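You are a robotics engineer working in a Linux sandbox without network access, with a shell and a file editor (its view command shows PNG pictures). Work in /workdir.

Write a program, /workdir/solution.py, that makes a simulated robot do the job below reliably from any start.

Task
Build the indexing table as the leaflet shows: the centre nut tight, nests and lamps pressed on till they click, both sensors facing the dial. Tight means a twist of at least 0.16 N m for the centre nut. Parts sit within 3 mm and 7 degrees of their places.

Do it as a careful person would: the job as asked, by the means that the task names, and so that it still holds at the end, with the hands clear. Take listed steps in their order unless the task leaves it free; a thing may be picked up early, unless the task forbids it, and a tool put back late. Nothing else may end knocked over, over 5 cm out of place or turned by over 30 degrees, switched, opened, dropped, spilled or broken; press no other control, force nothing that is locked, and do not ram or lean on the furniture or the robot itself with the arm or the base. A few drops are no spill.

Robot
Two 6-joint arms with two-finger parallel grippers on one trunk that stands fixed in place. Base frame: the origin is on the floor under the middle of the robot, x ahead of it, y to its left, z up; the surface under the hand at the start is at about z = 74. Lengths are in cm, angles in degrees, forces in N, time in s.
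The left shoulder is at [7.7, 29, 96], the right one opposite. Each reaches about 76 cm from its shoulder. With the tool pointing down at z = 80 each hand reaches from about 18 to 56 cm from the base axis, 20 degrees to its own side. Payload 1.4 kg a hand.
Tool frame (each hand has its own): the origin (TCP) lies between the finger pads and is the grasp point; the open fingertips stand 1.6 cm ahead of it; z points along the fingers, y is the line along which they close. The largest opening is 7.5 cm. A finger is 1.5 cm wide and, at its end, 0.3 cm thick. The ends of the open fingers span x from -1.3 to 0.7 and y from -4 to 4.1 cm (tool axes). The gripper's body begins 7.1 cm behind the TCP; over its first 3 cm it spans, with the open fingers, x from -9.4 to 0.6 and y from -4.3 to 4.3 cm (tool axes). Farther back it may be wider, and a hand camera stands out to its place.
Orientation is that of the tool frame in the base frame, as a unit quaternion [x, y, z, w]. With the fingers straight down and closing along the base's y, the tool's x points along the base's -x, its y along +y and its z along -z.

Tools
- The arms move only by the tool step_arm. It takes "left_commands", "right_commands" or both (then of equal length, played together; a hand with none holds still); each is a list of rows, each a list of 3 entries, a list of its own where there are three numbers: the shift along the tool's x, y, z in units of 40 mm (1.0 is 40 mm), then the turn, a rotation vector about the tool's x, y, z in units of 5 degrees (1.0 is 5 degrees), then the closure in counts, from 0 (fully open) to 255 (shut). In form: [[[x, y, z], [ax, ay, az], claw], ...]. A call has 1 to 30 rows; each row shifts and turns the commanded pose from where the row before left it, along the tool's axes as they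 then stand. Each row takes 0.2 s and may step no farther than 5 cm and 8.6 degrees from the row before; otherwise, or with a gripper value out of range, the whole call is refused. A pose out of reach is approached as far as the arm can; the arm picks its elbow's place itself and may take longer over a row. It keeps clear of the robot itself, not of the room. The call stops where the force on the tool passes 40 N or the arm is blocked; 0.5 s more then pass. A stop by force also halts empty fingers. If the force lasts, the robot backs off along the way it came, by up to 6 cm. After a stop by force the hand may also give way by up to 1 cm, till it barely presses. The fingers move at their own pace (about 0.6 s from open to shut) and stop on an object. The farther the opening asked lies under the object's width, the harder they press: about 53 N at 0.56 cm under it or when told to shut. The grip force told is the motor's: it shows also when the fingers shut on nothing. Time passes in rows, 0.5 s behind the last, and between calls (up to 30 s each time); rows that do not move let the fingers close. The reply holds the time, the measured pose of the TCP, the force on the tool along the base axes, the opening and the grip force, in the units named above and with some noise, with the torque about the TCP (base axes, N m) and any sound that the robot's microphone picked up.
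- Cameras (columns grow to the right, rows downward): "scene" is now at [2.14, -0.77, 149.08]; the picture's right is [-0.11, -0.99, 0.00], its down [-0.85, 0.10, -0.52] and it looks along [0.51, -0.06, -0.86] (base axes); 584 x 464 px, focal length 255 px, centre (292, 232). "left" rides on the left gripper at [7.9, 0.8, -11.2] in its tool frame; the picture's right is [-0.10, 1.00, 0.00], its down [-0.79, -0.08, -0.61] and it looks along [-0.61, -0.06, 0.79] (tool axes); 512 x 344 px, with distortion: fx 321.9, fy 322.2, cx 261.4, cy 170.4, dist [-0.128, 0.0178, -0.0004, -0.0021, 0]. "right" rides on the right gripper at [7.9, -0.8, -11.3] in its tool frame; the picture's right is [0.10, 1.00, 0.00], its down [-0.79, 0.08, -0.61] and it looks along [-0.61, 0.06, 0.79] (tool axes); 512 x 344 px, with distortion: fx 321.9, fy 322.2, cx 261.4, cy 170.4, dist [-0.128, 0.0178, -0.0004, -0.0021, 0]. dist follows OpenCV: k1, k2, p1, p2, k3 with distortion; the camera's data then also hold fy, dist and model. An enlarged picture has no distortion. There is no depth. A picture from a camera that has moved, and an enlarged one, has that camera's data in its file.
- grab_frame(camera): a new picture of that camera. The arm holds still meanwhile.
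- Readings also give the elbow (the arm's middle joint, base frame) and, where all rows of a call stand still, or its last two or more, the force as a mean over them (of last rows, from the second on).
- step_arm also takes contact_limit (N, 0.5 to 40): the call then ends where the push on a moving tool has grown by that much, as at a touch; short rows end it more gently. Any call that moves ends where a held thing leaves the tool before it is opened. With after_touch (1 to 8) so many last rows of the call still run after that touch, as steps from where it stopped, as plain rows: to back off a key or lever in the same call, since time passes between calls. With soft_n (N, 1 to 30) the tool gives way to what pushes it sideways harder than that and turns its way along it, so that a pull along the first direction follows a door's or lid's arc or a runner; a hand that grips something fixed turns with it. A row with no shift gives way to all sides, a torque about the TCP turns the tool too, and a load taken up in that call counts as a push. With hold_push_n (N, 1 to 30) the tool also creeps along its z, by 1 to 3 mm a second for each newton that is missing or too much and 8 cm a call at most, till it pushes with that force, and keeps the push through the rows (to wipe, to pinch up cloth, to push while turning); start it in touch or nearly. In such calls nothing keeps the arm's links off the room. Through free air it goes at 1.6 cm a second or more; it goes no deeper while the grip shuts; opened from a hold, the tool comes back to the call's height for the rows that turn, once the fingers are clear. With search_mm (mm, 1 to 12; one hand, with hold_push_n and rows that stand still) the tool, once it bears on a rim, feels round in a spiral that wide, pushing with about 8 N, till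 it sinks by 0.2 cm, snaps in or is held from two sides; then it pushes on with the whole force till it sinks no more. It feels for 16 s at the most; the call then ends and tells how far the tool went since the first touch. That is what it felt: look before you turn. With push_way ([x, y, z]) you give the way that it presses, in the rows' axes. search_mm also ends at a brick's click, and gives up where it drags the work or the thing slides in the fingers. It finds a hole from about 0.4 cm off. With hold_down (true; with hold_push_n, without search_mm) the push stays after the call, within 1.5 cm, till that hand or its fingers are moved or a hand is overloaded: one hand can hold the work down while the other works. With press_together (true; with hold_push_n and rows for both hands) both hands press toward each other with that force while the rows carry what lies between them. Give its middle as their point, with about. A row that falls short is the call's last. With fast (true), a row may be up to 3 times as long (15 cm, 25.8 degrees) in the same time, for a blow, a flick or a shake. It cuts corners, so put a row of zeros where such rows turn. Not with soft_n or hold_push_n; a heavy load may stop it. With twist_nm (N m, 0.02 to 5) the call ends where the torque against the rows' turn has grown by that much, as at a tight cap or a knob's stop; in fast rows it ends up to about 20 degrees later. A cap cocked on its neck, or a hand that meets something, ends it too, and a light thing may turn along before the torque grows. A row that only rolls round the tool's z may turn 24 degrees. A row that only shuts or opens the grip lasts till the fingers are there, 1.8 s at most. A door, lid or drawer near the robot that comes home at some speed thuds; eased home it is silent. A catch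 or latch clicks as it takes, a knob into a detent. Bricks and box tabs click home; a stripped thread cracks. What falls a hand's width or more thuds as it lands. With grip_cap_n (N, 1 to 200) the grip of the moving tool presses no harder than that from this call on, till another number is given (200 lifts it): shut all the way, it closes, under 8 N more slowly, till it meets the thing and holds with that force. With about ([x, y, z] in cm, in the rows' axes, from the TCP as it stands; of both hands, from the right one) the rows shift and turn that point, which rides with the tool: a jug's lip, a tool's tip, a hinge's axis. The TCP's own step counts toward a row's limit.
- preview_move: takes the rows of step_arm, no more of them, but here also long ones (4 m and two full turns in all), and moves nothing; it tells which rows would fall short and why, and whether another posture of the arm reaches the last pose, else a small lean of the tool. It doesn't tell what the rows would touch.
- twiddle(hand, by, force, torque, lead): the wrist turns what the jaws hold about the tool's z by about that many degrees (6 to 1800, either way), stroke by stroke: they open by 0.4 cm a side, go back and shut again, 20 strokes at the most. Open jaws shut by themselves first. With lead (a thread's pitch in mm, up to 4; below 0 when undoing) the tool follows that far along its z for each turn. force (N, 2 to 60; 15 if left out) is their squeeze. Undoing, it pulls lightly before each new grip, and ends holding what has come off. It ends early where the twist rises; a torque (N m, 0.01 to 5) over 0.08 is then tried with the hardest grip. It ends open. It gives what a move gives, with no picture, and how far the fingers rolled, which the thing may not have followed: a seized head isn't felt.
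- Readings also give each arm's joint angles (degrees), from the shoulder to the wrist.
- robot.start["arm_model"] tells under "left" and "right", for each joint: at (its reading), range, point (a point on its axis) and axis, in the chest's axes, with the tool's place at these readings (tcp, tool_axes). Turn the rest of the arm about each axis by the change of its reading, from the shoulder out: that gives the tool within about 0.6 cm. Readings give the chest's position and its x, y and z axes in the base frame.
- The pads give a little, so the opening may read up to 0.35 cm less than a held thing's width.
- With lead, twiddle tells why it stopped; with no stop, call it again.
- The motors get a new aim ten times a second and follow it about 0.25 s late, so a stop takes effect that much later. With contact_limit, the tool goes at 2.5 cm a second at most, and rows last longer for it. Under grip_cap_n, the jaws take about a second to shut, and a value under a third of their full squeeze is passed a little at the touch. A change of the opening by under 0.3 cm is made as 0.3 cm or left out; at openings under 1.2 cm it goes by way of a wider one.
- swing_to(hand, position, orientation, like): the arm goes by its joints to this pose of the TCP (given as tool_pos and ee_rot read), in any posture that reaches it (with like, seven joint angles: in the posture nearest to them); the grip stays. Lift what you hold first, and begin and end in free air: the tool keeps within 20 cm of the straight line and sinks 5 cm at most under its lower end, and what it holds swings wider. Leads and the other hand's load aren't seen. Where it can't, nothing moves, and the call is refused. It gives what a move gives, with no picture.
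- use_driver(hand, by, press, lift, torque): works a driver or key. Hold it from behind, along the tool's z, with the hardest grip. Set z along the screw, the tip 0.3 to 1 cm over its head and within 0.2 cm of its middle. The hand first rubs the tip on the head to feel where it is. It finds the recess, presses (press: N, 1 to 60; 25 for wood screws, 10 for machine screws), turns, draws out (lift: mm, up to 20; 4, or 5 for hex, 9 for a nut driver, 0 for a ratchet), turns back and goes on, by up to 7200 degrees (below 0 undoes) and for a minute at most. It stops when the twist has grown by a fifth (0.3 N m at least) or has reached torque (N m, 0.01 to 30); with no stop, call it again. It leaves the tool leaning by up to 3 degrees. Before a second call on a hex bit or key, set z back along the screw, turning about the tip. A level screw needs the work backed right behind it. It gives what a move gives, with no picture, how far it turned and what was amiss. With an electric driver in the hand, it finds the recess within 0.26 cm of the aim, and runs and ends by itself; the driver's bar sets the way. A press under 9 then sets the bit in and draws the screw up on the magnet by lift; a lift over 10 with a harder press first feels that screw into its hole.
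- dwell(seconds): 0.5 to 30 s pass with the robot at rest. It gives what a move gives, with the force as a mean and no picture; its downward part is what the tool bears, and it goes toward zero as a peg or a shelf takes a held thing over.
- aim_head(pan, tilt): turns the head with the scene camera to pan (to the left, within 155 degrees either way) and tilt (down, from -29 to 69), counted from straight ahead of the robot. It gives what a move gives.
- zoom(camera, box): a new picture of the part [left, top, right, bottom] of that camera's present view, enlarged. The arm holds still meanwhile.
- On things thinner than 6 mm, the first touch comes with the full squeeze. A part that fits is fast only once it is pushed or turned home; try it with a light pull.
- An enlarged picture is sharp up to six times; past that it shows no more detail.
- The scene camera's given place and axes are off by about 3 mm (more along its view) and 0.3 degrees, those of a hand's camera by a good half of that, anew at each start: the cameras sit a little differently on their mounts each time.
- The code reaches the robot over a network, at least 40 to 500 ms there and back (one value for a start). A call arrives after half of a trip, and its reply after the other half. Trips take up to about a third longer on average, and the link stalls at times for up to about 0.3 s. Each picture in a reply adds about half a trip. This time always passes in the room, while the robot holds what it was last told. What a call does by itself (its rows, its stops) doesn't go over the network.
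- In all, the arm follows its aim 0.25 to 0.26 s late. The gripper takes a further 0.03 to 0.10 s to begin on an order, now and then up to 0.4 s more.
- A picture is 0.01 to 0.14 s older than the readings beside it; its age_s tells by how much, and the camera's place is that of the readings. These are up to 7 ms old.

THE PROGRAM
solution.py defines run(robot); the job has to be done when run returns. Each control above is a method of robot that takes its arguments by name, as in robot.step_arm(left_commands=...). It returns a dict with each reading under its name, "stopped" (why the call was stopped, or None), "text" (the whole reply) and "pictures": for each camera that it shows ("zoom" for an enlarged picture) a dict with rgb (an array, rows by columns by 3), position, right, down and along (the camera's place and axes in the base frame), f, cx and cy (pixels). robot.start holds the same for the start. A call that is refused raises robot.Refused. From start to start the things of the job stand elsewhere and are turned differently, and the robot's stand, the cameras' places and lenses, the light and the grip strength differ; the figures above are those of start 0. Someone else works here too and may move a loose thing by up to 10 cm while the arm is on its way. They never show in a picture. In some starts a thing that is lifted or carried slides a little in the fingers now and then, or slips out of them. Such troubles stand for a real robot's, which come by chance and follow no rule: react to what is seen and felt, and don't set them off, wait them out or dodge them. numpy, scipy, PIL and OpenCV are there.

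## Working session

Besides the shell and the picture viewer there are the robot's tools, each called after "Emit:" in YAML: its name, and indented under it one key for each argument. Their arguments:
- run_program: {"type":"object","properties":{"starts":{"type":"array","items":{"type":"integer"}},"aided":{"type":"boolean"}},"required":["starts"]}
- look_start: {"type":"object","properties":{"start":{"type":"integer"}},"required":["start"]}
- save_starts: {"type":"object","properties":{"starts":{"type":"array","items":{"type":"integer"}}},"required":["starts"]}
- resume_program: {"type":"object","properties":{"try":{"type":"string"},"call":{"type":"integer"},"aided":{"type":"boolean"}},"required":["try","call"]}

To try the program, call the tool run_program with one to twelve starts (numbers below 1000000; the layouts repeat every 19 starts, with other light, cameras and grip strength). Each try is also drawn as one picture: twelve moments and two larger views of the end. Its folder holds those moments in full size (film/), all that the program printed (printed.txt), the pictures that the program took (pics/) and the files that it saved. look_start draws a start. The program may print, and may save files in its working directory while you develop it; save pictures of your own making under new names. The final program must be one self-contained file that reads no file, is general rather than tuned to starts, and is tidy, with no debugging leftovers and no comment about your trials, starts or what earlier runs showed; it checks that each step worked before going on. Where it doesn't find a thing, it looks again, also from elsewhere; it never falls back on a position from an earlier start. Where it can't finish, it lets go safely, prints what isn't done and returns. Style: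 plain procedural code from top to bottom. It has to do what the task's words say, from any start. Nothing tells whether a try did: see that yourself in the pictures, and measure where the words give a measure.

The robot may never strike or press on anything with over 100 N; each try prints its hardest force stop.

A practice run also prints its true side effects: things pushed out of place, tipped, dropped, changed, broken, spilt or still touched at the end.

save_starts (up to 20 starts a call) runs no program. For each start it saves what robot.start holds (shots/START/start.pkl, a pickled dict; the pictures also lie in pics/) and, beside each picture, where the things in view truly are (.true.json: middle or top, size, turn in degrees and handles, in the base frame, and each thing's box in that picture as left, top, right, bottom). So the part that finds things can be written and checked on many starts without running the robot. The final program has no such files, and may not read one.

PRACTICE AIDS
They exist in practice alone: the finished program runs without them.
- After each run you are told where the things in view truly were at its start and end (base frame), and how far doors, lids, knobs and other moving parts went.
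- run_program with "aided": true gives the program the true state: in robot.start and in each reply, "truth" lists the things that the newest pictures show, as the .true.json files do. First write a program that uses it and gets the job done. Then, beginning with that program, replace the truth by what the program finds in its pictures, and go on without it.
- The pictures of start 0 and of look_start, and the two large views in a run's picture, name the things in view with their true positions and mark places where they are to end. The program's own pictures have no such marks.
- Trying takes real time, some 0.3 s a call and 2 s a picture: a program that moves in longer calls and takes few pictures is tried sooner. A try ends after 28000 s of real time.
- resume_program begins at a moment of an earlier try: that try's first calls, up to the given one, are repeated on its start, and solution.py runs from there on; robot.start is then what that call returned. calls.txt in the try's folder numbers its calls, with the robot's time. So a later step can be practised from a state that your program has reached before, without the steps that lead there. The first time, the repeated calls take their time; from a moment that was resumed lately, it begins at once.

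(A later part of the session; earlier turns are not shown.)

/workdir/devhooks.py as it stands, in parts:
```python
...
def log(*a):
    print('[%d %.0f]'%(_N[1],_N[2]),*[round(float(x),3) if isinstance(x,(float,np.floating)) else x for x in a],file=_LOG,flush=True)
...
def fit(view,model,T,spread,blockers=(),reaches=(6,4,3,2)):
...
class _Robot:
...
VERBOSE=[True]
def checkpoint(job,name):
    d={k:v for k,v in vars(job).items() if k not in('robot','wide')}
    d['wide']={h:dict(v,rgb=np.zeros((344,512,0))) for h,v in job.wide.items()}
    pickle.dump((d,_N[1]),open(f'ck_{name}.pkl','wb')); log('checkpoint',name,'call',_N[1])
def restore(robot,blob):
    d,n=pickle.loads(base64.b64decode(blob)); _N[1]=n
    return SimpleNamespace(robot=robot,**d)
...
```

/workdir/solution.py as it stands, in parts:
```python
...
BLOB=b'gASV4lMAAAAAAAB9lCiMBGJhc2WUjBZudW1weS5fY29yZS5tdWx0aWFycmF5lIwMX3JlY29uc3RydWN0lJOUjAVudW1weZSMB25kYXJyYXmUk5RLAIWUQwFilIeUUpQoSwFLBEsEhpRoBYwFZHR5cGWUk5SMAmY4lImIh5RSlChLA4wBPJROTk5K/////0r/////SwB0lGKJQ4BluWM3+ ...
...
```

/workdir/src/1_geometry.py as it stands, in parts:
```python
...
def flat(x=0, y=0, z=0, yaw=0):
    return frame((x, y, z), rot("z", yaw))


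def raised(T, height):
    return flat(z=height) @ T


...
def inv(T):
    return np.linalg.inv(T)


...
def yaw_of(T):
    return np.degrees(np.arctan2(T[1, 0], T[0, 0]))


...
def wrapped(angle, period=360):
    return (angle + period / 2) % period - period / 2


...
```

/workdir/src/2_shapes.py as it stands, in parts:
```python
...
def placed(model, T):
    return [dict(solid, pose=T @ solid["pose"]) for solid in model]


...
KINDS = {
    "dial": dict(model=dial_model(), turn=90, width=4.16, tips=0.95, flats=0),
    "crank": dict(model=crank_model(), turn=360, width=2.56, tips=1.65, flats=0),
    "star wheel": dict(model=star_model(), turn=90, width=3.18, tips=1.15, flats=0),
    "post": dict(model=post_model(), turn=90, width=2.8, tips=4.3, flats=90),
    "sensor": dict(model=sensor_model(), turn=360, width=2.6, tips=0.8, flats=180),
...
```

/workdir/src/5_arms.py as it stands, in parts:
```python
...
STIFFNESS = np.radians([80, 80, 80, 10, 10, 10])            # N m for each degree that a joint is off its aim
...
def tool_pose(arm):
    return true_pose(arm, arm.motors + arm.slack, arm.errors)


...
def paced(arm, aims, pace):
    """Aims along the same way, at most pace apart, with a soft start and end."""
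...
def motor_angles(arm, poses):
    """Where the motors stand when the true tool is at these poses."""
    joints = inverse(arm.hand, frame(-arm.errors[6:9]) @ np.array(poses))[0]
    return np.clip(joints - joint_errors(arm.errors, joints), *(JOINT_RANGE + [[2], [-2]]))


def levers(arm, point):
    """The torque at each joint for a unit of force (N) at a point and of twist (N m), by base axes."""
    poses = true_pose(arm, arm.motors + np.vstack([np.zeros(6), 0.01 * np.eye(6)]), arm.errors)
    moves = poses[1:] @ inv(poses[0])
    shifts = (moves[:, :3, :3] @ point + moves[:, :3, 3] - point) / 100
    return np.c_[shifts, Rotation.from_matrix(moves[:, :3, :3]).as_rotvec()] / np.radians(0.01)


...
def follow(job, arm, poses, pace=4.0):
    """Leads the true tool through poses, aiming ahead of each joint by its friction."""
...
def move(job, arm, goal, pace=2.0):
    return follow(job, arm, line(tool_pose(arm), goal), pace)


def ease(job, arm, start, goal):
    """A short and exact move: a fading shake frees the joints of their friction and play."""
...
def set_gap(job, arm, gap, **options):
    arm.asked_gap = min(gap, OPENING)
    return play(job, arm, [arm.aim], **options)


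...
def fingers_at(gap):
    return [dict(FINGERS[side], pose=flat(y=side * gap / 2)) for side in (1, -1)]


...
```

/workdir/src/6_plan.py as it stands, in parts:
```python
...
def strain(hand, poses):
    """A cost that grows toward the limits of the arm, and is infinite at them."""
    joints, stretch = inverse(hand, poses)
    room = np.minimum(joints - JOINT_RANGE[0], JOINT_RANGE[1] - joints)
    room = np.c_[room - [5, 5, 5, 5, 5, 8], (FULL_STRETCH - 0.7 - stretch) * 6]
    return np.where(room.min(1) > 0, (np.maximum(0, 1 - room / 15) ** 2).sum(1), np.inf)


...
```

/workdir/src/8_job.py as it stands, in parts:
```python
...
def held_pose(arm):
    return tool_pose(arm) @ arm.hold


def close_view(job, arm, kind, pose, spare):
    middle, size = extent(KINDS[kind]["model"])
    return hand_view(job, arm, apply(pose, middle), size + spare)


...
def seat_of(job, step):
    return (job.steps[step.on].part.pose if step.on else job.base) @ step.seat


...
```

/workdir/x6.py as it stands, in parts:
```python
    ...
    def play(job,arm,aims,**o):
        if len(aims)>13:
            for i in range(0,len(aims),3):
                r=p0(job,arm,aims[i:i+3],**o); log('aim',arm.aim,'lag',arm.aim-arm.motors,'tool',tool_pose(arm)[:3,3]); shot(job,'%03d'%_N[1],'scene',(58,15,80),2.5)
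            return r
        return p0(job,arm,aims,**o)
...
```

```bash
cd /workdir && cat src/8_job.py devhooks.py x4.py build.py lib.py
```

```text
def survey(job):
    """Finds the base plate, the leaflet and the loose parts with the head camera."""
    wide, close = bench_pictures(job)
    found = find_base(close)
    if job.base is None:
        job.base = flat(*found["pose"][:2, 3], PLATE_Z, yaw_of(found["pose"]))
    wide["pose"] = close["pose"] = job.base @ inv(found["pose"]) @ close["pose"]
    job.leaflet = find_leaflet(wide, job.base)["pose"]
    job.bench = find_bench(wide, job.base)
    wanted = [step.kind for step in job.steps.values() if step.part is None]
    job.parts = [step.part for step in job.steps.values() if step.part is not None]
    fixed = scenery(job) + placed(LEAFLET, job.leaflet)
    job.parts += [SimpleNamespace(kind=kind, pose=pose) for kind, pose in find_parts(close, wanted, job.bench, fixed)]


def calibrate_on_base(job, arm):
    """Looks at the base plate from several sides and fits the arm's errors."""
    middle = apply(job.base, (1.5, -2, 0))
    x, y, _ = middle - shoulder(arm.hand)
    for turn, tilt, distance in ((0, 0, 32), (-55, 5, 29), (-20, 25, 27), (20, 0, 25), (55, 15, 27)):
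        R = tool_turn(np.degrees(np.arctan2(y, x)) + turn, tilt + np.arange(0, 30, 5))
        poses = frame(middle - R @ (distance * np.array([-0.42, 0, 0.9]) + arm.mount[:3, 3]), R)
        poses[:, 2, 3] = np.maximum(poses[:, 2, 3], PLATE_Z + 13)
        travel(job, arm, poses[(strain(arm.hand, poses) + 0.1 * np.arange(len(poses))).argmin()])
        view = hand_view(job, arm)
        if not arm.sightings:
            on_plate = silhouette(view, BASE[:1], job.base) > 0
            arm.gain = arm.gain * 146 / np.median(view["rgb"][on_plate], 0)
            view = hand_view(job, arm)
        blockers = in_the_way(arm) + scenery(job)[len(BASE):]
        guesses = [job.base @ flat(yaw=yaw) for yaw in range(-8, 9, 2)]
        pose, _ = search(view, BASE, guesses, 4, blockers, pixels_per_cm=4)
        found = fit(view, BASE, pose, (2, 2, 2, 5, 5, 5), blockers, (14, 10, 7, 5, 3, 2))
        if found["share"] > 0.45:
            note_sighting(job, arm, found)
            calibrate(job, arm)


# ---------------------------------------------------------------- taking parts

def held_pose(arm):
    return tool_pose(arm) @ arm.hold


def close_view(job, arm, kind, pose, spare):
    middle, size = extent(KINDS[kind]["model"])
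    return hand_view(job, arm, apply(pose, middle), size + spare)


def look_at(job, arm, part, pose, radius):
    """Where the hand's camera sees a resting part, within radius of a pose; None if it isn't there."""
    kind = KINDS[part.kind]
    view = close_view(job, arm, part.kind, pose, radius)
    blockers = in_the_way(arm) + scenery(job, part)
    if len(visible_edges(view, kind["model"], pose, blockers)[0]) < 25:
        return pose
    for slide, yaws, pixels_per_cm in ((radius, range(-42, 43, 6), 8), (0.25, range(-12, 13, 3), 14)):
        guesses = [pose @ flat(yaw=yaw) for yaw in (yaws if kind["turn"] else [0])]
        pose, score = search(view, kind["model"], guesses, slide, blockers, pixels_per_cm)
        found = fit(view, kind["model"], pose, (0.6, 0.6, 0.35, 0.3, 0.3, 5 if kind["turn"] else 0.01), blockers,
                    (12, 8, 5, 3))
        pose = found["pose"]
    log('  look', part.kind, score, found["share"], pose[:3, 3])
    return pose if score + found["share"] > 1.05 else None


def squeezed(kind, hold):
    """The pose in the tool that the flat jaws give to a part: between them, and square to them."""
    bearing = yaw_of(inv(hold) @ flat(yaw=90)) - 90
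    if KINDS[kind]["flats"]:
        bearing = bearing - wrapped(bearing, 90)
    lean = np.degrees(np.arctan2(hold[0, 2], hold[2, 2]))
    return frame(hold[:3, 3] * [1, 0, 1], rot("y", lean) @ rot("z", -bearing))


def pick_up(job, arm, part, grip):
    """Looks at a part from above, goes round it with the jaws, measures it there and grips it."""
    kind, pose = KINDS[part.kind], part.pose
    arm.asked_gap = kind["width"] + JAW_PLAY
    travel(job, arm, raised(pose @ grip, HOVER))
    pose = look_at(job, arm, part, pose, 1.2)
    if pose is None:
        return False
    move(job, arm, raised(pose @ grip, 1.3))
    settle(job, arm, raised(pose @ grip, 0.9))
    for _ in range(3):
        ease(job, arm, raised(pose @ grip, 0.7), pose @ grip)
        pose = look_at(job, arm, part, pose, 0.6)
        if pose is None:
            return False
        log('  grip miss', apply(tool_pose(arm), PAD) - apply(pose @ grip, PAD), 'droop', arm.droop)
        if norm(apply(tool_pose(arm), PAD) - apply(pose @ grip, PAD)) < 0.27:
            break
        settle(job, arm, raised(pose @ grip, 0.7))
    set_gap(job, arm, 0)
    if abs(arm.gap - kind["width"]) > 0.6:
        set_gap(job, arm, kind["width"] + JAW_PLAY)
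        return False
    arm.load, arm.hold, part.pose = part, squeezed(part.kind, inv(tool_pose(arm)) @ pose), None
    return True


def check_hold(job, arm):
    """Sees whether the part is still in the fingers, and measures it anew where it has slid."""
    name, guess = arm.load.kind, held_pose(arm)
    kind = KINDS[name]
    if arm.gap < kind["width"] - 0.8:
        return False
    view = close_view(job, arm, name, guess, 0.8)
    blockers = placed(fingers_at(arm.gap), tool_pose(arm))
    middle = apply(guess, extent(kind["model"])[0])
    across = tool_pose(arm)[:3, 1]
    pivot = frame(middle, np.c_[np.cross(across, guess[:3, 2]), across, guess[:3, 2]])
    spin = 3 if kind["turn"] and not kind["flats"] else 0.1
    found = fit_about(view, kind["model"], guess, pivot, (0.05, 0.05, 0.05, 0.2, 0.5, spin), blockers)
    log('  hold step', found["step"], found["share"])
    loose = fit_about(view, kind["model"], guess, pivot, (0.5, 0.1, 0.5, 0.3, 5, spin), blockers, (14, 10, 6, 4, 3))
    log('  loose step', loose["step"], loose["share"])
    if loose["share"] > found["share"] + 0.12:
        found = loose
    arm.hold = inv(tool_pose(arm)) @ found["pose"]
    return True


def let_go(job, arm):
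    """Opens the jaws round a part that stands, and lifts them clear of it."""
    part, pose = arm.load, held_pose(arm)
    play(job, arm, paced(arm, [arm.motors + arm.droop], 1.0))
    set_gap(job, arm, KINDS[part.kind]["width"] + JAW_PLAY)
    arm.load, part.pose = None, pose
    move(job, arm, raised(tool_pose(arm), HOVER))


# ---------------------------------------------------------------- putting parts on

def assembly(job):
    """The model of the base plate with all that is on it so far."""
    return BASE + [solid for step in job.steps.values() if step.part is not None
                   for solid in placed(KINDS[step.kind]["model"], inv(job.base) @ step.part.pose)]


def seat_of(job, step):
    return (job.steps[step.on].part.pose if step.on else job.base) @ step.seat


def see_base(job, arm):
    """What has to be done to a pose on the base plate to have it where this arm sees it now."""
    found = fit(hand_view(job, arm), assembly(job), job.base, (0.2, 0.2, 0.2, 0.3, 0.3, 0.3), in_the_way(arm))
    if found["share"] < 0.4:
        return np.eye(4)
    note_sighting(job, arm, found)
    seen = inv(camera_pose(arm)) @ found["pose"]
    calibrate(job, arm)
    return camera_pose(arm) @ seen @ inv(job.base)


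def height_over(arm, seat):
    return held_pose(arm)[2, 3] - seat[2, 3]


def slide_on(job, arm, seat, rise):
    """Lowers the held part bit by bit while it goes; tells how high over its seat it stops."""
    height, stalls = height_over(arm, seat), 0
    while stalls < 2:
        goal = max(height - (1.2 if height > rise - 1.6 else 2.2), -0.45)
        ease(job, arm, raised(seat, height + 0.1) @ inv(arm.hold), raised(seat, goal) @ inv(arm.hold))
        before, height = height, height_over(arm, seat)
        log('  slide', step_to(seat, held_pose(arm)))
        stalls = stalls + 1 if before - height < 0.2 else 0
        if goal < -0.4 and height < 0.2:
            break
    return height


def press(job, arm, newtons):
    """Presses the held part straight down."""
    aim = arm.motors + arm.droop + pushing(arm, held_pose(arm)[:3, 3], newtons)
    return play(job, arm, paced(arm, [aim], 0.6))


def press_home(job, arm, seat):
    """Presses harder and harder until the part clicks."""
    for newtons in (10, 15, 20, 25, 30):
        reply = press(job, arm, newtons)
        log('  press', newtons, step_to(seat, held_pose(arm)), reply[arm.hand + '_wrist_force'])
        if "click" in reply["text"]:
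            return True
    return False


def put_on(job, arm, step, turn):
    """Carries the held part to its seat and fits it there."""
    travel(job, arm, raised(seat_of(job, step) @ turn, step.rise + 1.5) @ inv(arm.hold))
    seat = seat_of(job, step) @ turn
    for attempt in range(4):
        settle(job, arm, raised(seat, step.rise + 1.0) @ inv(arm.hold))
        if not check_hold(job, arm):
            return False
        seat = see_base(job, arm) @ seat_of(job, step) @ turn
        settle(job, arm, raised(seat, step.rise + 0.6) @ inv(arm.hold))
        log('  hover', step_to(seat, held_pose(arm)))
        height = slide_on(job, arm, seat, step.rise)
        if step.fasten == "screw":
            return True
        if press_home(job, arm, seat) if step.fasten == "click" else height < 0.3:
            log('  HOME', step.name, attempt, step_to(seat, held_pose(arm)))
            step.part = arm.load
            let_go(job, arm)
            step.part.pose = seat_of(job, step) @ turn
            shift = see_base(job, arm)
            kind = KINDS[step.kind]
            view = close_view(job, arm, step.kind, shift @ step.part.pose, 0.5)
            found = fit(view, kind["model"], shift @ step.part.pose, (0.1, 0.1, 0.3, 1, 1, 3 if kind["turn"] else 0.01),
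                        in_the_way(arm) + placed(scenery(job, step.part), shift))
            log('  SEATED', step.name, step_to(shift @ step.part.pose, found["pose"]), found["share"])
            step.part.pose = step.part.pose @ flat(yaw=step_to(shift @ step.part.pose, found["pose"])[5])
            return True
        move(job, arm, raised(held_pose(arm), step.rise + 1.2 - height) @ inv(arm.hold))
    return False


def put_down(job, arm, spot):
    """Sets the held part on the bench."""
    travel(job, arm, raised(spot, 1.5) @ inv(arm.hold))
    if not check_hold(job, arm):
        return False
    slide_on(job, arm, spot, 0)
    part = arm.load
    let_go(job, arm)
    part.pose = flat(*part.pose[:2, 3], BENCH_Z, yaw_of(part.pose))
    return True


def do_step(job, step):
    for _ in range(6):
        loose = [part for part in job.parts if part.kind == step.kind
                 and all(part is not other.part for other in job.steps.values())]
        plans = [plan for plan in (plan_carry(job, part, seat_of(job, step), step.rise) for part in loose) if plan]
        if not plans:
            survey(job)
            continue
        plan = min(plans, key=lambda plan: plan.cost)
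        arm = job.arms[plan.hand]
        log('STEP', step.name, plan.hand, 'tilt', -np.degrees(np.arcsin(plan.grip[2, 0])), 'cost', plan.cost, 'spot' if plan.spot is not None else '')
        for other in job.arms.values():
            if other is not arm:
                park(job, other)
        if not pick_up(job, arm, plan.part, plan.grip):
            survey(job)
        elif plan.spot is not None:
            put_down(job, arm, plan.spot @ plan.turn)
        else:
            return put_on(job, arm, step, plan.turn)
    return False


def new_job(robot):
    job = SimpleNamespace(robot=robot, base=None, steps=leaflet_steps(), parts=[],
                          arms={hand: new_arm(hand, robot.start) for hand in SIDES},
                          wide={hand: as_view(robot.start["pictures"][hand]) for hand in SIDES})
    take_readings(job, robot.aim_head(pan=0, tilt=58))
    for arm in job.arms.values():
        stay(job, arm)
    return job


# ======== dev hooks
import pickle, time, os, base64, traceback
np.set_printoptions(precision=2,suppress=True,linewidth=200)
_LOG=open('log.txt','w'); _N=[0,0,0.]; _T0=time.time()
def log(*a):
    print('[%d %.0f]'%(_N[1],_N[2]),*[round(float(x),3) if isinstance(x,(float,np.floating)) else x for x in a],file=_LOG,flush=True)
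def _draw(view,items,blockers=()):
    im=np.clip(view['rgb'][:,:,::-1],0,255).astype(np.uint8).copy()
    for (model,T),col in zip(items,[(0,255,255),(255,0,255),(0,255,0),(0,128,255)]*19):
        X,u,n=visible_edges(view,model,T,blockers)
        for x,y in u: cv2.circle(im,(int(x*16),int(y*16)),9,col,-1,cv2.LINE_AA,4)
    return im
_fit=fit; KEEP=[False]
def fit(view,model,T,spread,blockers=(),reaches=(6,4,3,2)):
    f=_fit(view,model,T,spread,blockers,reaches)
    if view['rgb'].shape[1]==512:
        _N[0]+=1; os.makedirs('f',exist_ok=True)
        im=_draw(view,[(model,f['pose'])],blockers); cv2.putText(im,'%d c%d %.2f'%(_N[0],_N[1],f['share']),(4,14),0,.5,(0,0,255),1)
        cv2.imwrite('f/%03d.jpg'%_N[0],im)
        name=next((k for k,v in KINDS.items() if v['model'][0]['corners'] is model[0]['corners']),'model')
        log('   fit',_N[0],name,'share %.2f n %d'%(f['share'],f['count']),step_to(T,f['pose']))
        if KEEP[0]: pickle.dump(dict(rgb=cv2.imencode('.png',np.clip(view['rgb'],0,255).astype('uint8'))[1],view={k:view[k] for k in('f','centre','pose')},name=name,T=T,pose=f['pose'],blockers=blockers,spread=spread,model=model),open('f/%03d.pkl'%_N[0],'wb'))
    return f
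class _Robot:
    def __init__(s,r): s._r=r; s.start=r.start; s.Refused=r.Refused; s.last=r.start
    def __getattr__(s,n):
        def call(**kw):
            r=getattr(s._r,n)(**kw); _N[1]+=1
            if 'time_s' in r: _N[2]=r['time_s']; s.last=r
            opts={k:v for k,v in kw.items() if not k.endswith('commands')}
            if n not in('zoom','grab_frame'):
                h=kw.get('hand') or ('left' if 'left_commands' in kw else 'right')
                extra={k:v for k,v in r.items() if k not in s.start and k not in('stopped','text','pictures','truth') and 'allow' not in k and 'mean' not in k}
                if VERBOSE[0] or r.get('stopped') or extra: log('  ',n,h[0],len(kw.get(h+'_commands',[])),opts or '','F',r.get(h+'_wrist_force'),'gap',r.get(h+'_finger_gap'),r.get(h+'_finger_force'),r.get('stopped') or '',extra or '')
            return r
        return call
VERBOSE=[True]
def checkpoint(job,name):
    d={k:v for k,v in vars(job).items() if k not in('robot','wide')}
    d['wide']={h:dict(v,rgb=np.zeros((344,512,0))) for h,v in job.wide.items()}
    pickle.dump((d,_N[1]),open(f'ck_{name}.pkl','wb')); log('checkpoint',name,'call',_N[1])
def restore(robot,blob):
    d,n=pickle.loads(base64.b64decode(blob)); _N[1]=n
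    return SimpleNamespace(robot=robot,**d)
def shot(job,name,cam='scene',at=None,mag=5):
    p=job.robot.grab_frame(camera=cam)['pictures'][cam]
    if at is not None:
        v=as_view(p); size=np.array(p['rgb'].shape[1::-1]); c=np.clip(project(v,at),size/mag/2,size-size/mag/2)
        p=job.robot.zoom(camera=cam,box=np.r_[c-size/mag/2,c+size/mag/2].tolist())['pictures']['zoom']
    cv2.imwrite(f's_{name}.jpg',p['rgb'][:,:,::-1]); return p

def run(robot):
    robot=_Robot(robot); KEEP[0]=True; VERBOSE[0]=False
    job=new_job(robot); survey(job); log('base',job.base[:3,3],len(job.parts))
    for arm in job.arms.values():
        calibrate_on_base(job,arm); log(arm.hand,arm.errors); park(job,arm)
    for st in list(job.steps.values())[:6]:
        checkpoint(job,st.name.replace(' ','_'))
        if not do_step(job,st): log('FAILED',st.name); break
    checkpoint(job,'end')
# usage: build.py [exp.py [checkpoint.pkl]]  -> solution.py
import sys,glob,base64
s=''.join(open(f).read() for f in sorted(glob.glob('/workdir/src/[1-8]_*.py')))
if len(sys.argv)>1:
    s+=open('/workdir/devhooks.py').read()
    if len(sys.argv)>2: s+='BLOB=%r\n'%base64.b64encode(open(sys.argv[2],'rb').read())
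    s+=open(sys.argv[1]).read()
open('/workdir/solution.py','w').write(s.rstrip('\n')+'\n'); compile(s,'solution','exec')
import glob,pickle,time,os
for f in sorted(glob.glob('/workdir/src/[1-8]_*.py')): exec(compile(open(f).read(),f,'exec'))
np.set_printoptions(precision=2,suppress=True,linewidth=170)
def draw(view,items,sc=1,blockers=()):
    im=cv2.resize(np.clip(view['rgb'][:,:,::-1],0,255).astype(np.uint8),None,fx=sc,fy=sc,interpolation=cv2.INTER_CUBIC)
    for (model,T),col in zip(items,[(0,255,255),(255,0,255),(0,255,0),(0,128,255)]*19):
        X,u,n=visible_edges(view,model,T,blockers)
        for x,y in (u+.5)*sc-.5: cv2.circle(im,(int(x*16),int(y*16)),10,col,-1,cv2.LINE_AA,4)
    return im
def sheet(ims,cols,fn='v/a.png',sc=1):
    h=max(i.shape[0] for i in ims); w=max(i.shape[1] for i in ims); M=np.zeros((-(-len(ims)//cols)*h,cols*w,3),np.uint8)
    for k,i in enumerate(ims): r,c=divmod(k,cols); M[r*h:r*h+i.shape[0],c*w:c*w+i.shape[1]]=i
    cv2.imwrite(fn,cv2.resize(M,None,fx=sc,fy=sc,interpolation=cv2.INTER_AREA))
```

View /workdir/start0/pics/000_scene.png

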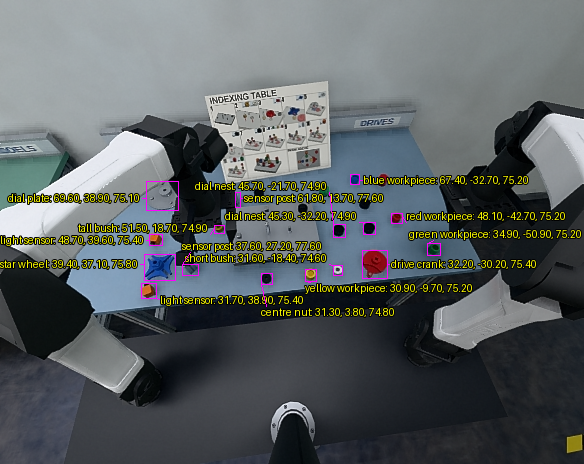

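```bash
cd /workdir && ls; ls runs; ls runs/016_start0; ls v | head -50; cat t5.py; cat runs/016_start0/log.txt | tail -70
```

```text
a1.py
a2.py
a3.py
a4.py
a5.py
build.py
cal.pkl
cal2.pkl
dev.py
devhooks.py
dims.py
e1.py
e2.py
e3.py
e4.py
lib.py
mont.py
pics
runs
shots
solution.py
src
start0
t1.py
t10.py
t11.py
t12.py
t13.py
t14.py
t2.py
t3.py
t4.py
t5.py
t6.py
t7.py
t8.py
t9.py
v
vis.py
x1.py
x2.py
x3.py
x4.py
x5.py
x6.py
002_start0
003_start3
004_start3
005_start3
006_start14
006_start3
006_start7
007_start7
008_start7
009_start0
009_start1
009_start2
009_start3
009_start4
009_start5
009_start6
009_start7
009_start8
009_start9
010_start10
010_start11
010_start12
010_start13
010_start14
010_start15
010_start16
010_start17
010_start18
011_start0
012_start5
013_start0
014_start0
014_start12
014_start7
015_start7
016_start0
016_start12
016_start7
017_start0
calls.txt
ck_centre_nut.pkl
ck_crank.pkl
ck_dial.pkl
ck_end.pkl
ck_short_bush.pkl
ck_star_wheel.pkl
ck_tall_bush.pkl
f
film
film.png
log.txt
pics
printed.txt
solution.py
a.png
b.png
from lib import *
import sys
for s in map(int,sys.argv[1:]):
    L=pickle.load(open(f'shots/lay{s}.pkl','rb')); t0=time.time()
    job=SimpleNamespace(base=L['base'],leaflet=L['leaflet'],bench=L['bench'],parts=[SimpleNamespace(kind=k,pose=T,done=False) for k,T in L['parts']])
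    steps=leaflet_steps(); out=[]
    for st in steps.values():
        seat=(job.base if st.on is None else steps[st.on].seat_w)@st.seat; st.seat_w=seat
        txt=''
        for _ in range(3):
            c=[(plan_carry(job,p,seat,st.rise),p) for p in job.parts if p.kind==st.kind and not p.done]
            ok=[x for x in c if x[0] is not None]
            if not ok: txt+='FAIL r=%.0f'%min(norm(c[0][1].pose[:2,3]-shoulder(h)[:2]) for h in SIDES); part=c[0][1]; break
            pl,part=min(ok,key=lambda x:x[0].cost)
            tilt=np.degrees(np.arcsin(pl.grip[2,0]))*-1
            txt+=f'{pl.hand[0]}{tilt:.0f}'+('>' if pl.spot is not None else f'({pl.cost:.1f})')
            if pl.spot is None: break
            part.pose=pl.spot
        part.pose=seat; part.done=True; out.append(st.kind.split()[0][:5]+':'+txt)
    print(s,'%.0fs'%(time.time()-t0),' '.join(out))
[112 216]   HOME crank 0 [-0.05 -0.01  0.04  0.38  0.17 -0.03]
[116 219]    fit 44 model share 0.89 n 475 [-0.06  0.05  0.09  0.1   0.02  0.11]
[117 219]    fit 45 crank share 0.90 n 276 [ 0.01 -0.01  0.04  0.07  0.07  0.05]
[117 219]   SEATED crank [ 0.01 -0.01  0.04  0.07  0.07  0.05] 0.899
[117 219] checkpoint star_wheel call 117
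[117 219] STEP star wheel left tilt 15.0 cost 0.822 
[120 228]    fit 46 star wheel share 0.84 n 401 [ 0.07  0.05 -0.08  0.21  0.2  -0.3 ]
[120 228]    fit 47 star wheel share 0.86 n 398 [ 0.    0.01 -0.01  0.15  0.13  0.1 ]
[120 228]   look star wheel 0.835 0.857 [38.86 37.3  73.91]
[124 237]    fit 48 star wheel share 0.91 n 359 [0.05 0.02 0.04 0.11 0.02 0.14]
[124 237]    fit 49 star wheel share 0.90 n 358 [ 0.    0.   -0.    0.07  0.01  0.03]
[124 237]   look star wheel 0.784 0.902 [38.91 37.31 73.95]
[124 237]   grip miss [-0.05  0.03 -0.12] droop [ 0.15  0.1  -0.   -0.29 -0.    0.  ]
[128 246]    fit 50 star wheel share 0.78 n 308 [-0.01  0.03  0.02  0.02  0.16  0.15]
[128 246]   hold step [-0.01  0.03  0.02  0.02  0.16  0.15] 0.779
[128 246]    fit 51 star wheel share 0.80 n 307 [-0.03  0.04  0.04  0.02  0.45  0.19]
[128 246]   loose step [-0.03  0.04  0.04  0.02  0.45  0.19] 0.805
[129 246]    fit 52 model share 0.61 n 380 [-0.01 -0.06 -0.   -0.05 -0.05  0.03]
[130 250]   hover [0.03 0.18 6.54 0.08 0.   0.26]
[131 253]   slide [ 0.09 -0.    5.93  0.26 -0.37 -0.18]
[132 256]   slide [ 0.05 -0.04  4.97  0.14 -0.31 -0.31]
[133 260]   slide [ 0.03 -0.05  3.74  0.3  -0.34 -0.07]
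[134 263]   slide [ 0.06 -0.01  2.07  0.41 -0.4  -0.16]
[135 266]   slide [ 0.07 -0.01  0.41  0.52 -0.5  -0.07]
[136 269]   slide [ 0.07 -0.02  0.01  0.18 -0.41 -0.07]
[136 269]   HOME star wheel 0 [ 0.07 -0.02  0.01  0.18 -0.41 -0.07]
[140 273]    fit 53 model share 0.83 n 829 [-0.03 -0.1   0.02  0.07 -0.05  0.17]
[141 273]    fit 54 star wheel share 0.84 n 361 [-0.02  0.01 -0.01 -0.43 -0.13  0.5 ]
[141 273]   SEATED star wheel [-0.02  0.01 -0.01 -0.43 -0.13  0.5 ] 0.837
[141 273] checkpoint dial call 141
[141 273] STEP dial left tilt 40.0 cost 1.683 
[143 277]    fit 55 dial share 0.85 n 354 [ 0.46 -0.19 -0.61  0.39  0.21 -0.06]
[143 277]    fit 56 dial share 0.85 n 355 [ 0.01 -0.02 -0.    0.22  0.09  0.25]
[143 277]   look dial 0.858 0.848 [68.67 39.18 73.41]
[147 285]    fit 57 dial share 0.80 n 451 [-0.3   0.1   0.06  0.09 -0.11  0.04]
[147 285]    fit 58 dial share 0.80 n 451 [ 0.   -0.    0.    0.01 -0.03  0.01]
[147 285]   look dial 0.824 0.803 [68.69 39.14 73.47]
[147 285]   grip miss [0.01 0.04 0.02] droop [-0.01  0.75 -1.19  0.49 -0.05  0.16]
[151 295]    fit 59 dial share 0.83 n 435 [-0.    0.02  0.01  0.05 -0.45 -0.22]
[151 295]   hold step [-0.    0.02  0.01  0.05 -0.45 -0.22] 0.834
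[151 295]    fit 60 dial share 0.83 n 435 [ 0.    0.03  0.01  0.04 -0.55 -0.21]
[151 295]   loose step [ 0.    0.03  0.01  0.04 -0.55 -0.21] 0.832
[152 295]    fit 61 model share 0.90 n 41 [ 0.07  0.05  0.   -0.08  0.06  0.07]
[153 299]   hover [-0.59  0.26  3.19  0.86  1.36 -0.35]
[154 302]   slide [-0.29  0.16  2.15  0.53  0.48  0.02]
[155 305]   slide [-0.27  0.25  1.28  0.38  0.39  0.04]
[156 309]   slide [-0.08 -0.02  0.    0.17  0.03  0.02]
[156 309]   HOME dial 0 [-0.08 -0.02  0.    0.17  0.03  0.02]
[160 312]    fit 62 model share 0.81 n 432 [-0.12  0.05 -0.01  0.08 -0.04  0.31]
[161 312]    fit 63 dial share 0.87 n 262 [-0.04  0.01  0.02 -0.18 -0.03  0.04]
[161 312]   SEATED dial [-0.04  0.01  0.02 -0.18 -0.03  0.04] 0.866
[161 312] checkpoint centre_nut call 161
[161 312] STEP centre nut left tilt 20.0 cost 0.395 
[163 315]    fit 64 nut share 0.82 n 92 [-0.11  0.08  0.11  0.   -0.03 -0.  ]
[163 315]    fit 65 nut share 0.89 n 92 [-0.09  0.    0.09  0.   -0.02 -0.  ]
[163 315]   look nut 0.859 0.891 [31.    3.62 74.19]
[167 323]    fit 66 nut share 0.90 n 92 [-0.15  0.05  0.06 -0.01 -0.03  0.  ]
[167 323]    fit 67 nut share 0.88 n 92 [-0.04  0.    0.03 -0.01 -0.02  0.  ]
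[167 323]   look nut 0.859 0.88 [30.98  3.53 74.28]
[167 323]   grip miss [ 0.15 -0.01 -0.02] droop [ 0.3   0.22 -0.33 -0.22 -0.08  0.36]
[171 330]    fit 68 nut share 0.65 n 66 [-0.01  0.01 -0.01 -0.   -0.03 -0.  ]
[171 330]   hold step [-0.01  0.01 -0.01 -0.   -0.03 -0.  ] 0.652
[171 330]    fit 69 nut share 0.69 n 67 [ 0.04  0.02 -0.05  0.   -0.66  0.  ]
[171 330]   loose step [ 0.04  0.02 -0.05  0.   -0.66  0.  ] 0.687
[172 330]    fit 70 model share 0.78 n 566 [-0.04  0.07  0.1   0.18 -0.08  0.2 ]
[173 334]   hover [-0.02 -0.04  1.79  0.   -0.13 -0.29]
[174 337]   slide [ 0.06  0.01  0.72 -0.11 -0.19  0.03]
[175 341]   slide [ 0.02 -0.05  0.67 -0.2  -0.66 -0.09]
[176 344]   slide [ 0.06 -0.04  0.68 -0.15 -0.67  0.1 ]
[176 344] checkpoint end call 176
```

```bash
cd /workdir && cat > x7.py <<'EOF'

def about_axis(axis,yaw,drop=0): return flat(*axis) @ flat(z=-drop,yaw=yaw) @ inv(flat(*axis))
def twist_now(arm):
    p=tool_pose(arm)[:3,3]; L=levers(arm,p)
    tau=(arm.aim-arm.droop-arm.motors)*STIFFNESS
    return np.linalg.solve(L,tau)
def run(robot):
    robot=_Robot(robot); job=restore(robot,BLOB); VERBOSE[0]=True
    arm=job.arms['left']; st=job.steps['centre nut']; seat=seat_of(job,st)
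    T0=tool_pose(arm); axis=held_pose(arm)[:2,3].copy(); z0=held_pose(arm)[2,3]
    yaws=np.arange(-180,181,5); c=strain('left',np.array([about_axis(axis,y)@T0 for y in yaws])); log('strain',dict(zip(yaws.tolist(),np.round(c,2).tolist())))
    ok=yaws[c<1.0]; hi,lo=min(ok.max(),70),max(ok.min(),-70); log('range',hi,lo)
    at=0; drop=0; total=0
    for k in range(26):
        poses=[about_axis(axis,y,drop+0.3)@T0 for y in np.linspace(at,lo,int((at-lo)/3)+1)]
        aims=motor_angles(arm,poses)+arm.droop
        zb=tool_pose(arm)[2,3]
        r=play(job,arm,paced(arm,aims,4),twist_nm=0.12)
        y=wrapped(yaw_of(tool_pose(arm)@inv(T0))); total+=at-y
        log('stroke',k,'yaw',y,'total',total,'dz',tool_pose(arm)[2,3]-zb,'z',held_pose(arm)[2,3]-seat[2,3],'xy',held_pose(arm)[:2,3]-axis,'lag',arm.aim-arm.droop-arm.motors,'wrench',twist_now(arm),'tq',r['left_torque'],r['text'][-150:] if r['stopped'] else '')
        set_gap(job,arm,4.2,grip_cap_n=10)
        if k%2==0 or r['stopped']:
            view=close_view(job,arm,'nut',raised(flat(*axis,z0),-drop),0.8)
            f=fit(view,KINDS['nut']['model'],raised(flat(*axis,z0),-drop),(0.2,0.2,0.3,0.3,0.3,0.01),placed(fingers_at(arm.gap),tool_pose(arm)),(10,6,4,3))
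            log('  nut at',f['pose'][:3,3]-seat[:3,3],f['share']); drop=z0-f['pose'][2,3]
        if r['stopped']: break
        follow(job,arm,[about_axis(axis,yy,drop)@T0 for yy in np.linspace(y,hi,int((hi-y)/3)+2)]); at=hi
        set_gap(job,arm,0)
    checkpoint(job,'nutdown')
EOF
python3 build.py x7.py runs/016_start0/ck_end.pkl
```

```text
(no output)
```

Emit:
resume_program:
  try: "016_start0"
  call: 176

```text
start 0: the program ran to its end; ended at 348 s after 4 calls; force stops 0; side effects: none; picture: runs/018_start0/film.png
truly, at the start (base frame, cm): short bush middle [31.6, -18.4, 74.6], turned 41.0 degrees; tall bush middle [51.5, 18.7, 74.9], turned -76.0 degrees; drive crank middle [32.2, -30.2, 75.4], turned 146.0 degrees; star wheel middle [39.4, 37.1, 75.8], turned 179.0 degrees; dial plate middle [69.6, 38.9, 75.1], turned -157.0 degrees; red workpiece middle [48.1, -42.7, 75.2], turned -153.0 degrees; yellow workpiece middle [30.9, -9.7, 75.2], turned 45.0 degrees; green workpiece middle [34.9, -50.9, 75.2], turned 61.0 degrees; blue workpiece middle [67.4, -32.7, 75.2], turned -131.0 degrees; sensor post middle [37.6, 27.2, 77.6], turned 137.0 degrees; light sensor middle [48.7, 39.6, 75.4], turned -104.0 degrees; sensor post middle [61.8, 13.7, 77.6], turned -41.0 degrees; light sensor middle [31.7, 38.9, 75.4], turned 109.0 degrees; centre nut middle [31.3, 3.8, 74.8], turned 169.0 degrees; dial nest middle [45.3, -32.2, 74.9], turned 119.0 degrees; dial nest middle [45.7, -21.7, 74.9], turned 49.0 degrees
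truly, at the end (base frame, cm): tall bush middle [46.0, 2.0, 77.5], turned -76.0 degrees; drive crank middle [46.0, -6.0, 79.2], turned -90.0 degrees; star wheel middle [46.0, 2.0, 80.2], turned 90.0 degrees; dial plate middle [46.0, 1.9, 82.1], turned -180.0 degrees; red workpiece middle [48.1, -42.7, 75.2], turned -153.0 degrees; yellow workpiece middle [30.9, -9.7, 75.2], turned 45.0 degrees; green workpiece middle [34.9, -50.9, 75.2], turned 61.0 degrees; blue workpiece middle [67.4, -32.7, 75.2], turned -131.0 degrees; sensor post middle [37.6, 27.2, 77.6], turned 137.0 degrees; sensor post middle [63.6, 7.8, 75.4], turned 63.0 degrees; centre nut middle [46.0, 2.0, 84.8], turned 118.0 degrees; dial nest middle [45.3, -32.2, 74.9], turned 119.0 degrees; dial nest middle [45.7, -21.7, 74.9], turned 49.0 degrees; dial nest middle [65.6, 4.1, 74.9], turned -37.0 degrees; dial nest middle [55.7, -33.6, 74.9], turned -116.0 degrees; green signal lamp middle [62.8, -19.7, 76.0], turned 141.0 degrees
```

```bash
cd /workdir && cat runs/018_start0/log.txt | cut -c1-900
```

```text
[176 0] strain {-180: inf, -175: inf, -170: inf, -165: inf, -160: inf, -155: inf, -150: inf, -145: inf, -140: inf, -135: inf, -130: inf, -125: 1.37, -120: 0.64, -115: 0.28, -110: 0.08, -105: 0.01, -100: 0.0, -95: 0.0, -90: 0.0, -85: 0.0, -80: 0.0, -75: 0.0, -70: 0.0, -65: 0.0, -60: 0.0, -55: 0.0, -50: 0.0, -45: 0.0, -40: 0.0, -35: 0.0, -30: 0.0, -25: 0.0, -20: 0.0, -15: 0.0, -10: 0.0, -5: 0.0, 0: 0.0, 5: 0.0, 10: 0.0, 15: 0.0, 20: 0.0, 25: 0.0, 30: 0.0, 35: 0.0, 40: 0.0, 45: 0.0, 50: 0.0, 55: 0.02, 60: 0.12, 65: 0.36, 70: 0.8, 75: 1.62, 80: inf, 85: inf, 90: inf, 95: inf, 100: inf, 105: inf, 110: inf, 115: inf, 120: inf, 125: inf, 130: inf, 135: inf, 140: inf, 145: inf, 150: inf, 155: inf, 160: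 inf, 165: inf, 170: inf, 175: inf, 180: inf}
[176 0] range 70 -70
[177 346]    step_arm l 11 {'twist_nm': 0.12} F [1.3, -1.5, 0.7] gap 2.82 53.1 stopped in row 7 (left hand): the torque grew by the amount asked; the commanded pose is now the measured one {'stopped in row 7 (left hand)': 'the torque grew by the amount asked; the commanded pose is now the measured one'}
[178 347]    swing_to l 0 {'hand': 'left', 'position': [45.969390588507785, 1.9397271598732821, 86.23621996038196], 'orientation': [0.42501412150045936, 0.886638736441818, -0.0720146526757963, 0.1674772741778222]} F [0.1, 0.5, -1.4] gap 2.82 52.6  
[178 347] stroke 0 yaw -40.2 total 40.2 dz -0.017 z 0.751 xy [-0.04 -0.04] lag [-0.31 -0.    0.04  0.16  0.   -0.16] wrench [-0.84 -0.62 -0.05  0.1  -0.14  0.05] tq [0.15, 0.18, -0.01] , 0.0, 1.0]]
head pan, tilt: [0.0, 57.9]
stopped in row 7 (left hand): the torque grew by the amount asked; the commanded pose is now the measured one
[179 348]    step_arm l 1 {'grip_cap_n': 10} F [0.7, -0.4, -0.9] gap 4.21 0.0  
[180 348]    fit 1 nut share 0.78 n 92 [-0.05  0.01  0.03 -0.   -0.01  0.  ]
[180 348]   nut at [-0.05 -0.01  0.8 ] 0.783
[180 348] checkpoint nutdown call 180
```

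```bash
cd /workdir && python3 - <<'EOF'
s=open('x7.py').read()
s=s.replace("r=play(job,arm,paced(arm,aims,4),twist_nm=0.12)","r=play(job,arm,paced(arm,aims,4),grip_cap_n=10)")
s=s.replace("; log('strain',dict(zip(yaws.tolist(),np.round(c,2).tolist())))","")
s=s.replace("VERBOSE[0]=True","VERBOSE[0]=False").replace("range(26)","range(20)").replace("if k%2==0 or r['stopped']:","if True:").replace("min(ok.max(),70),max(ok.min(),-70)","min(ok.max(),60),max(ok.min(),-90)")
open('x7.py','w').write(s)
EOF
python3 build.py x7.py runs/016_start0/ck_end.pkl
```

```text
(no output)
```

Emit:
resume_program:
  try: "016_start0"
  call: 176

```text
start 0: the program ran to its end; ended at 606 s after 100 calls; force stops 0; side effects: index nut is still touched; picture: runs/019_start0/film.png
truly, at the start (base frame, cm): short bush middle [31.6, -18.4, 74.6], turned 41.0 degrees; tall bush middle [51.5, 18.7, 74.9], turned -76.0 degrees; drive crank middle [32.2, -30.2, 75.4], turned 146.0 degrees; star wheel middle [39.4, 37.1, 75.8], turned 179.0 degrees; dial plate middle [69.6, 38.9, 75.1], turned -157.0 degrees; red workpiece middle [48.1, -42.7, 75.2], turned -153.0 degrees; yellow workpiece middle [30.9, -9.7, 75.2], turned 45.0 degrees; green workpiece middle [34.9, -50.9, 75.2], turned 61.0 degrees; blue workpiece middle [67.4, -32.7, 75.2], turned -131.0 degrees; sensor post middle [37.6, 27.2, 77.6], turned 137.0 degrees; light sensor middle [48.7, 39.6, 75.4], turned -104.0 degrees; sensor post middle [61.8, 13.7, 77.6], turned -41.0 degrees; light sensor middle [31.7, 38.9, 75.4], turned 109.0 degrees; centre nut middle [31.3, 3.8, 74.8], turned 169.0 degrees; dial nest middle [45.3, -32.2, 74.9], turned 119.0 degrees; dial nest middle [45.7, -21.7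, 74.9], turned 49.0 degrees
truly, at the end (base frame, cm): drive crank middle [46.0, -6.0, 79.2], turned -90.0 degrees; dial plate middle [46.0, 2.0, 82.1], turned 180.0 degrees; red workpiece middle [48.1, -42.7, 75.2], turned -153.0 degrees; yellow workpiece middle [30.9, -9.7, 75.2], turned 45.0 degrees; green workpiece middle [34.9, -50.9, 75.2], turned 61.0 degrees; blue workpiece middle [67.4, -32.7, 75.2], turned -131.0 degrees; sensor post middle [63.6, 7.8, 75.4], turned 63.0 degrees; centre nut middle [46.0, 2.0, 84.1], turned 167.0 degrees; dial nest middle [45.3, -32.2, 74.9], turned 119.0 degrees; dial nest middle [45.7, -21.7, 74.9], turned 49.0 degrees; dial nest middle [65.6, 4.1, 74.9], turned -37.0 degrees; dial nest middle [55.7, -33.6, 74.9], turned -116.0 degrees; green signal lamp middle [62.8, -19.7, 76.0], turned 141.0 degrees; red signal lamp middle [65.3, -43.0, 75.9], turned 18.0 degrees; indexing table leaflet middle [83.2, -3.2, 87.3], turned -84.0 degrees
```

```bash
cd /workdir && grep -v "   fit" runs/019_start0/log.txt | cut -c1-260
```

```text
[176 0] range 60 -90
[177 347] stroke 0 yaw -89.554 total 89.554 dz 0.004 z 0.77 xy [ 0.02 -0.06] lag [ 0.2   1.01 -1.14  1.05  0.77  0.65] wrench [ 19.67 -10.2    4.36   2.82   4.92  -1.11] tq [-0.03, -0.08, 0.06] 
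[179 348]   nut at [0.05 0.08 0.87] 0.667
[182 360] stroke 1 yaw -89.45 total 239.004 dz -0.148 z 0.71 xy [ 0.05 -0.03] lag [ 0.17  0.76 -1.04  1.08  0.82  0.72] wrench [17.11 -8.78  4.19  2.44  4.31 -1.  ] tq [0.01, -0.1, 0.02] 
[184 361]   nut at [0.09 0.12 0.81] 0.72
[187 373] stroke 2 yaw -89.273 total 388.277 dz -0.115 z 0.717 xy [ 0.07 -0.01] lag [ 0.14  0.72 -0.81  0.89  0.87  0.87] wrench [14.31 -7.21  3.21  1.98  3.61 -0.89] tq [0.03, -0.01, 0.06] 
[189 374]   nut at [0.08 0.09 0.77] 0.72
[192 386] stroke 3 yaw -89.467 total 537.744 dz -0.147 z 0.571 xy [ 0.03 -0.02] lag [ 0.2   0.62 -0.87  0.9   0.89  0.72] wrench [14.35 -7.14  3.47  1.97  3.63 -0.86] tq [-0.05, -0.1, 0.08] 
[194 387]   nut at [0.04 0.05 0.71] 0.742
[197 399] stroke 4 yaw -89.162 total 686.906 dz -0.171 z 0.351 xy [-0.03 -0.09] lag [ 0.27  0.69 -1.39  1.51  0.84  1.13] wrench [ 20.88 -10.43   5.67   2.98   5.26  -1.27] tq [-0.02, 0.03, 0.07] 
[199 400]   nut at [0.02 0.03 0.67] 0.71
[202 412] stroke 5 yaw -89.774 total 836.68 dz -0.119 z 0.263 xy [-0.02 -0.05] lag [ 0.32  0.47 -1.06  1.11  1.02  0.5 ] wrench [15.79 -7.66  4.37  2.14  4.01 -0.88] tq [0.02, 0.02, 0.05] 
[204 413]   nut at [0.02 0.01 0.61] 0.71
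[207 425] stroke 6 yaw -89.238 total 985.918 dz -0.179 z 0.351 xy [0.02 0.  ] lag [ 0.33  0.47 -0.71  0.81  1.31  1.04] wrench [11.91 -5.17  2.85  1.42  3.04 -0.77] tq [0.01, -0.06, 0.04] 
[209 426]   nut at [ 0.04 -0.02  0.5 ] 0.774
[212 438] stroke 7 yaw -89.267 total 1135.186 dz -0.144 z 0.253 xy [-0.06 -0.03] lag [ 0.37  0.64 -1.    0.96  1.2   1.07] wrench [16.21 -7.53  3.86  2.09  4.08 -0.98] tq [-0.01, -0.09, 0.06] 
[214 439]   nut at [-0.01 -0.03  0.52] 0.72
[217 452] stroke 8 yaw -89.512 total 1284.698 dz -0.139 z 0.121 xy [0.01 0.07] lag [ 0.28  0.48 -1.05  1.03  1.31  0.69] wrench [15.6  -7.59  4.2   2.06  3.98 -0.89] tq [0.05, -0.05, 0.04] 
[219 452]   nut at [0.04 0.01 0.46] 0.753
[222 465] stroke 9 yaw -89.535 total 1434.233 dz -0.143 z 0.183 xy [0.02 0.15] lag [ 0.28  0.63 -1.03  0.85  1.51  0.63] wrench [16.05 -7.91  3.86  2.08  4.09 -0.88] tq [0.01, -0.05, 0.05] 
[224 466]   nut at [ 0.01 -0.01  0.43] 0.763
[227 478] stroke 10 yaw -89.197 total 1583.43 dz -0.144 z 0.125 xy [-0.01  0.16] lag [ 0.3   0.6  -1.01  0.84  1.59  1.01] wrench [15.82 -7.54  3.81  2.    4.02 -0.93] tq [0.02, 0.15, 0.04] 
[229 479]   nut at [-0.02 -0.05  0.36] 0.753
[232 492] stroke 11 yaw -89.335 total 1732.764 dz -0.104 z -0.053 xy [0.01 0.17] lag [ 0.34  0.39 -0.89  0.81  1.72  0.88] wrench [13.28 -6.    3.47  1.57  3.42 -0.79] tq [0.03, -0.03, 0.08] 
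[234 493]   nut at [-0.   -0.05  0.31] 0.774
[237 505] stroke 12 yaw -88.907 total 1881.671 dz -0.158 z 0.033 xy [0.05 0.22] lag [ 0.25  1.06 -1.81  1.61  1.72  1.23] wrench [ 27.24 -14.13   6.68   3.83   6.91  -1.49] tq [0.06, -0.04, 0.08] 
[239 506]   nut at [ 0.03 -0.01  0.27] 0.783
[242 518] stroke 13 yaw -89.145 total 2030.816 dz -0.123 z 0.01 xy [-0.04  0.15] lag [ 0.39  1.07 -1.79  1.49  1.73  1.12] wrench [ 27.08 -13.74   6.48   3.73   6.84  -1.45] tq [0.03, 0.0, 0.05] 
[244 519]   nut at [-0.06 -0.06  0.2 ] 0.731
[247 531] stroke 14 yaw -88.266 total 2179.082 dz -0.094 z -0.124 xy [-0.04  0.15] lag [ 0.34  0.46 -0.8   0.81  1.69  2.02] wrench [12.85 -5.28  3.02  1.44  3.28 -0.97] tq [0.06, 0.0, 0.15] 
[249 532]   nut at [-0.06 -0.12  0.17] 0.772
[252 544] stroke 15 yaw -88.081 total 2327.163 dz -0.259 z -0.258 xy [-0.04  0.17] lag [ 0.32  0.42 -0.99  1.05  1.72  2.19] wrench [14.88 -6.41  3.86  1.77  3.8  -1.11] tq [0.03, 0.01, 0.25] 
[254 545]   nut at [-0.06 -0.1   0.17] 0.753
[257 557] stroke 16 yaw -88.403 total 2475.566 dz -0.155 z -0.189 xy [-0.03  0.11] lag [ 0.37  0.45 -0.89  0.96  1.69  1.91] wrench [13.92 -5.82  3.42  1.61  3.55 -1.01] tq [0.02, 0.02, 0.15] 
[259 558]   nut at [-0.07 -0.11  0.18] 0.731
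[262 570] stroke 17 yaw -87.962 total 2623.527 dz -0.303 z -0.259 xy [-0.05  0.05] lag [ 0.47  0.51 -1.17  1.38  1.81  2.46] wrench [17.77 -7.49  4.61  2.14  4.53 -1.29] tq [0.01, 0.02, 0.15] 
[264 571]   nut at [-0.05 -0.1   0.19] 0.742
[267 584] stroke 18 yaw -88.078 total 2771.605 dz -0.202 z -0.211 xy [-0.02  0.17] lag [ 0.3   0.36 -0.8   0.9   1.71  2.18] wrench [12.3  -4.98  3.14  1.37  3.16 -0.99] tq [0.03, -0.03, 0.22] 
[269 585]   nut at [ 0.   -0.04  0.16] 0.75
[272 597] stroke 19 yaw -87.835 total 2919.44 dz -0.046 z -0.099 xy [0.15 1.74] lag [-0.4   0.67 -0.87 -0.91  4.02  1.33] wrench [12.5  -7.86  2.07  1.34  3.28 -0.67] tq [0.05, -0.06, 0.03] 
[274 598]   nut at [0.06 0.04 0.11] 0.772
[276 606] checkpoint nutdown call 276
```

```bash
cd /workdir && cat > x8.py <<'EOF'

def about_axis(axis,yaw,drop=0): return flat(*axis) @ flat(z=-drop,yaw=yaw) @ inv(flat(*axis))
def run(robot):
    robot=_Robot(robot); job=restore(robot,BLOB); VERBOSE[0]=False
    arm=job.arms['left']; st=job.steps['centre nut']; seat=seat_of(job,st)
    set_gap(job,arm,4.6)
    nut=flat(*seat[:2,3],seat[2,3]+0.15,yaw_of(held_pose(arm))); T0=nut@inv(arm.hold); axis=nut[:2,3]
    arm.droop=np.zeros(6)
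    T0=about_axis(axis,-40)@T0
    move(job,arm,raised(T0,0.2)); ease(job,arm,raised(T0,0.2),raised(T0,0.2))
    view=close_view(job,arm,'nut',nut,0.8)
    f=fit(view,KINDS['nut']['model'],nut,(0.2,0.2,0.3,0.3,0.3,0.01),placed(fingers_at(arm.gap),tool_pose(arm)),(10,6,4,3))
    log('nut',f['pose'][:3,3]-nut[:3,3]); axis=f['pose'][:2,3]
    set_gap(job,arm,0,grip_cap_n=200); T0=tool_pose(arm); m0=arm.motors
    for y in list(range(0,-31,-1))+list(range(-33,-70,-3)):
        aim=motor_angles(arm,[about_axis(axis,y)@T0])[0]
        r=play(job,arm,[aim]*4)
        log(y,'yaw',wrapped(yaw_of(tool_pose(arm)@inv(T0))),'lag',arm.aim-arm.motors,'tq',r['left_torque'],'F',r['left_wrist_force'],r['left_finger_force'],[l for l in r['text'].split('\n') if 'mean' in l or 'ound' in l or 'crack' in l])
    log(r['text'])
    set_gap(job,arm,4.6); move(job,arm,raised(tool_pose(arm),4))
EOF
python3 build.py x8.py runs/019_start0/ck_nutdown.pkl
```

```text
(no output)
```

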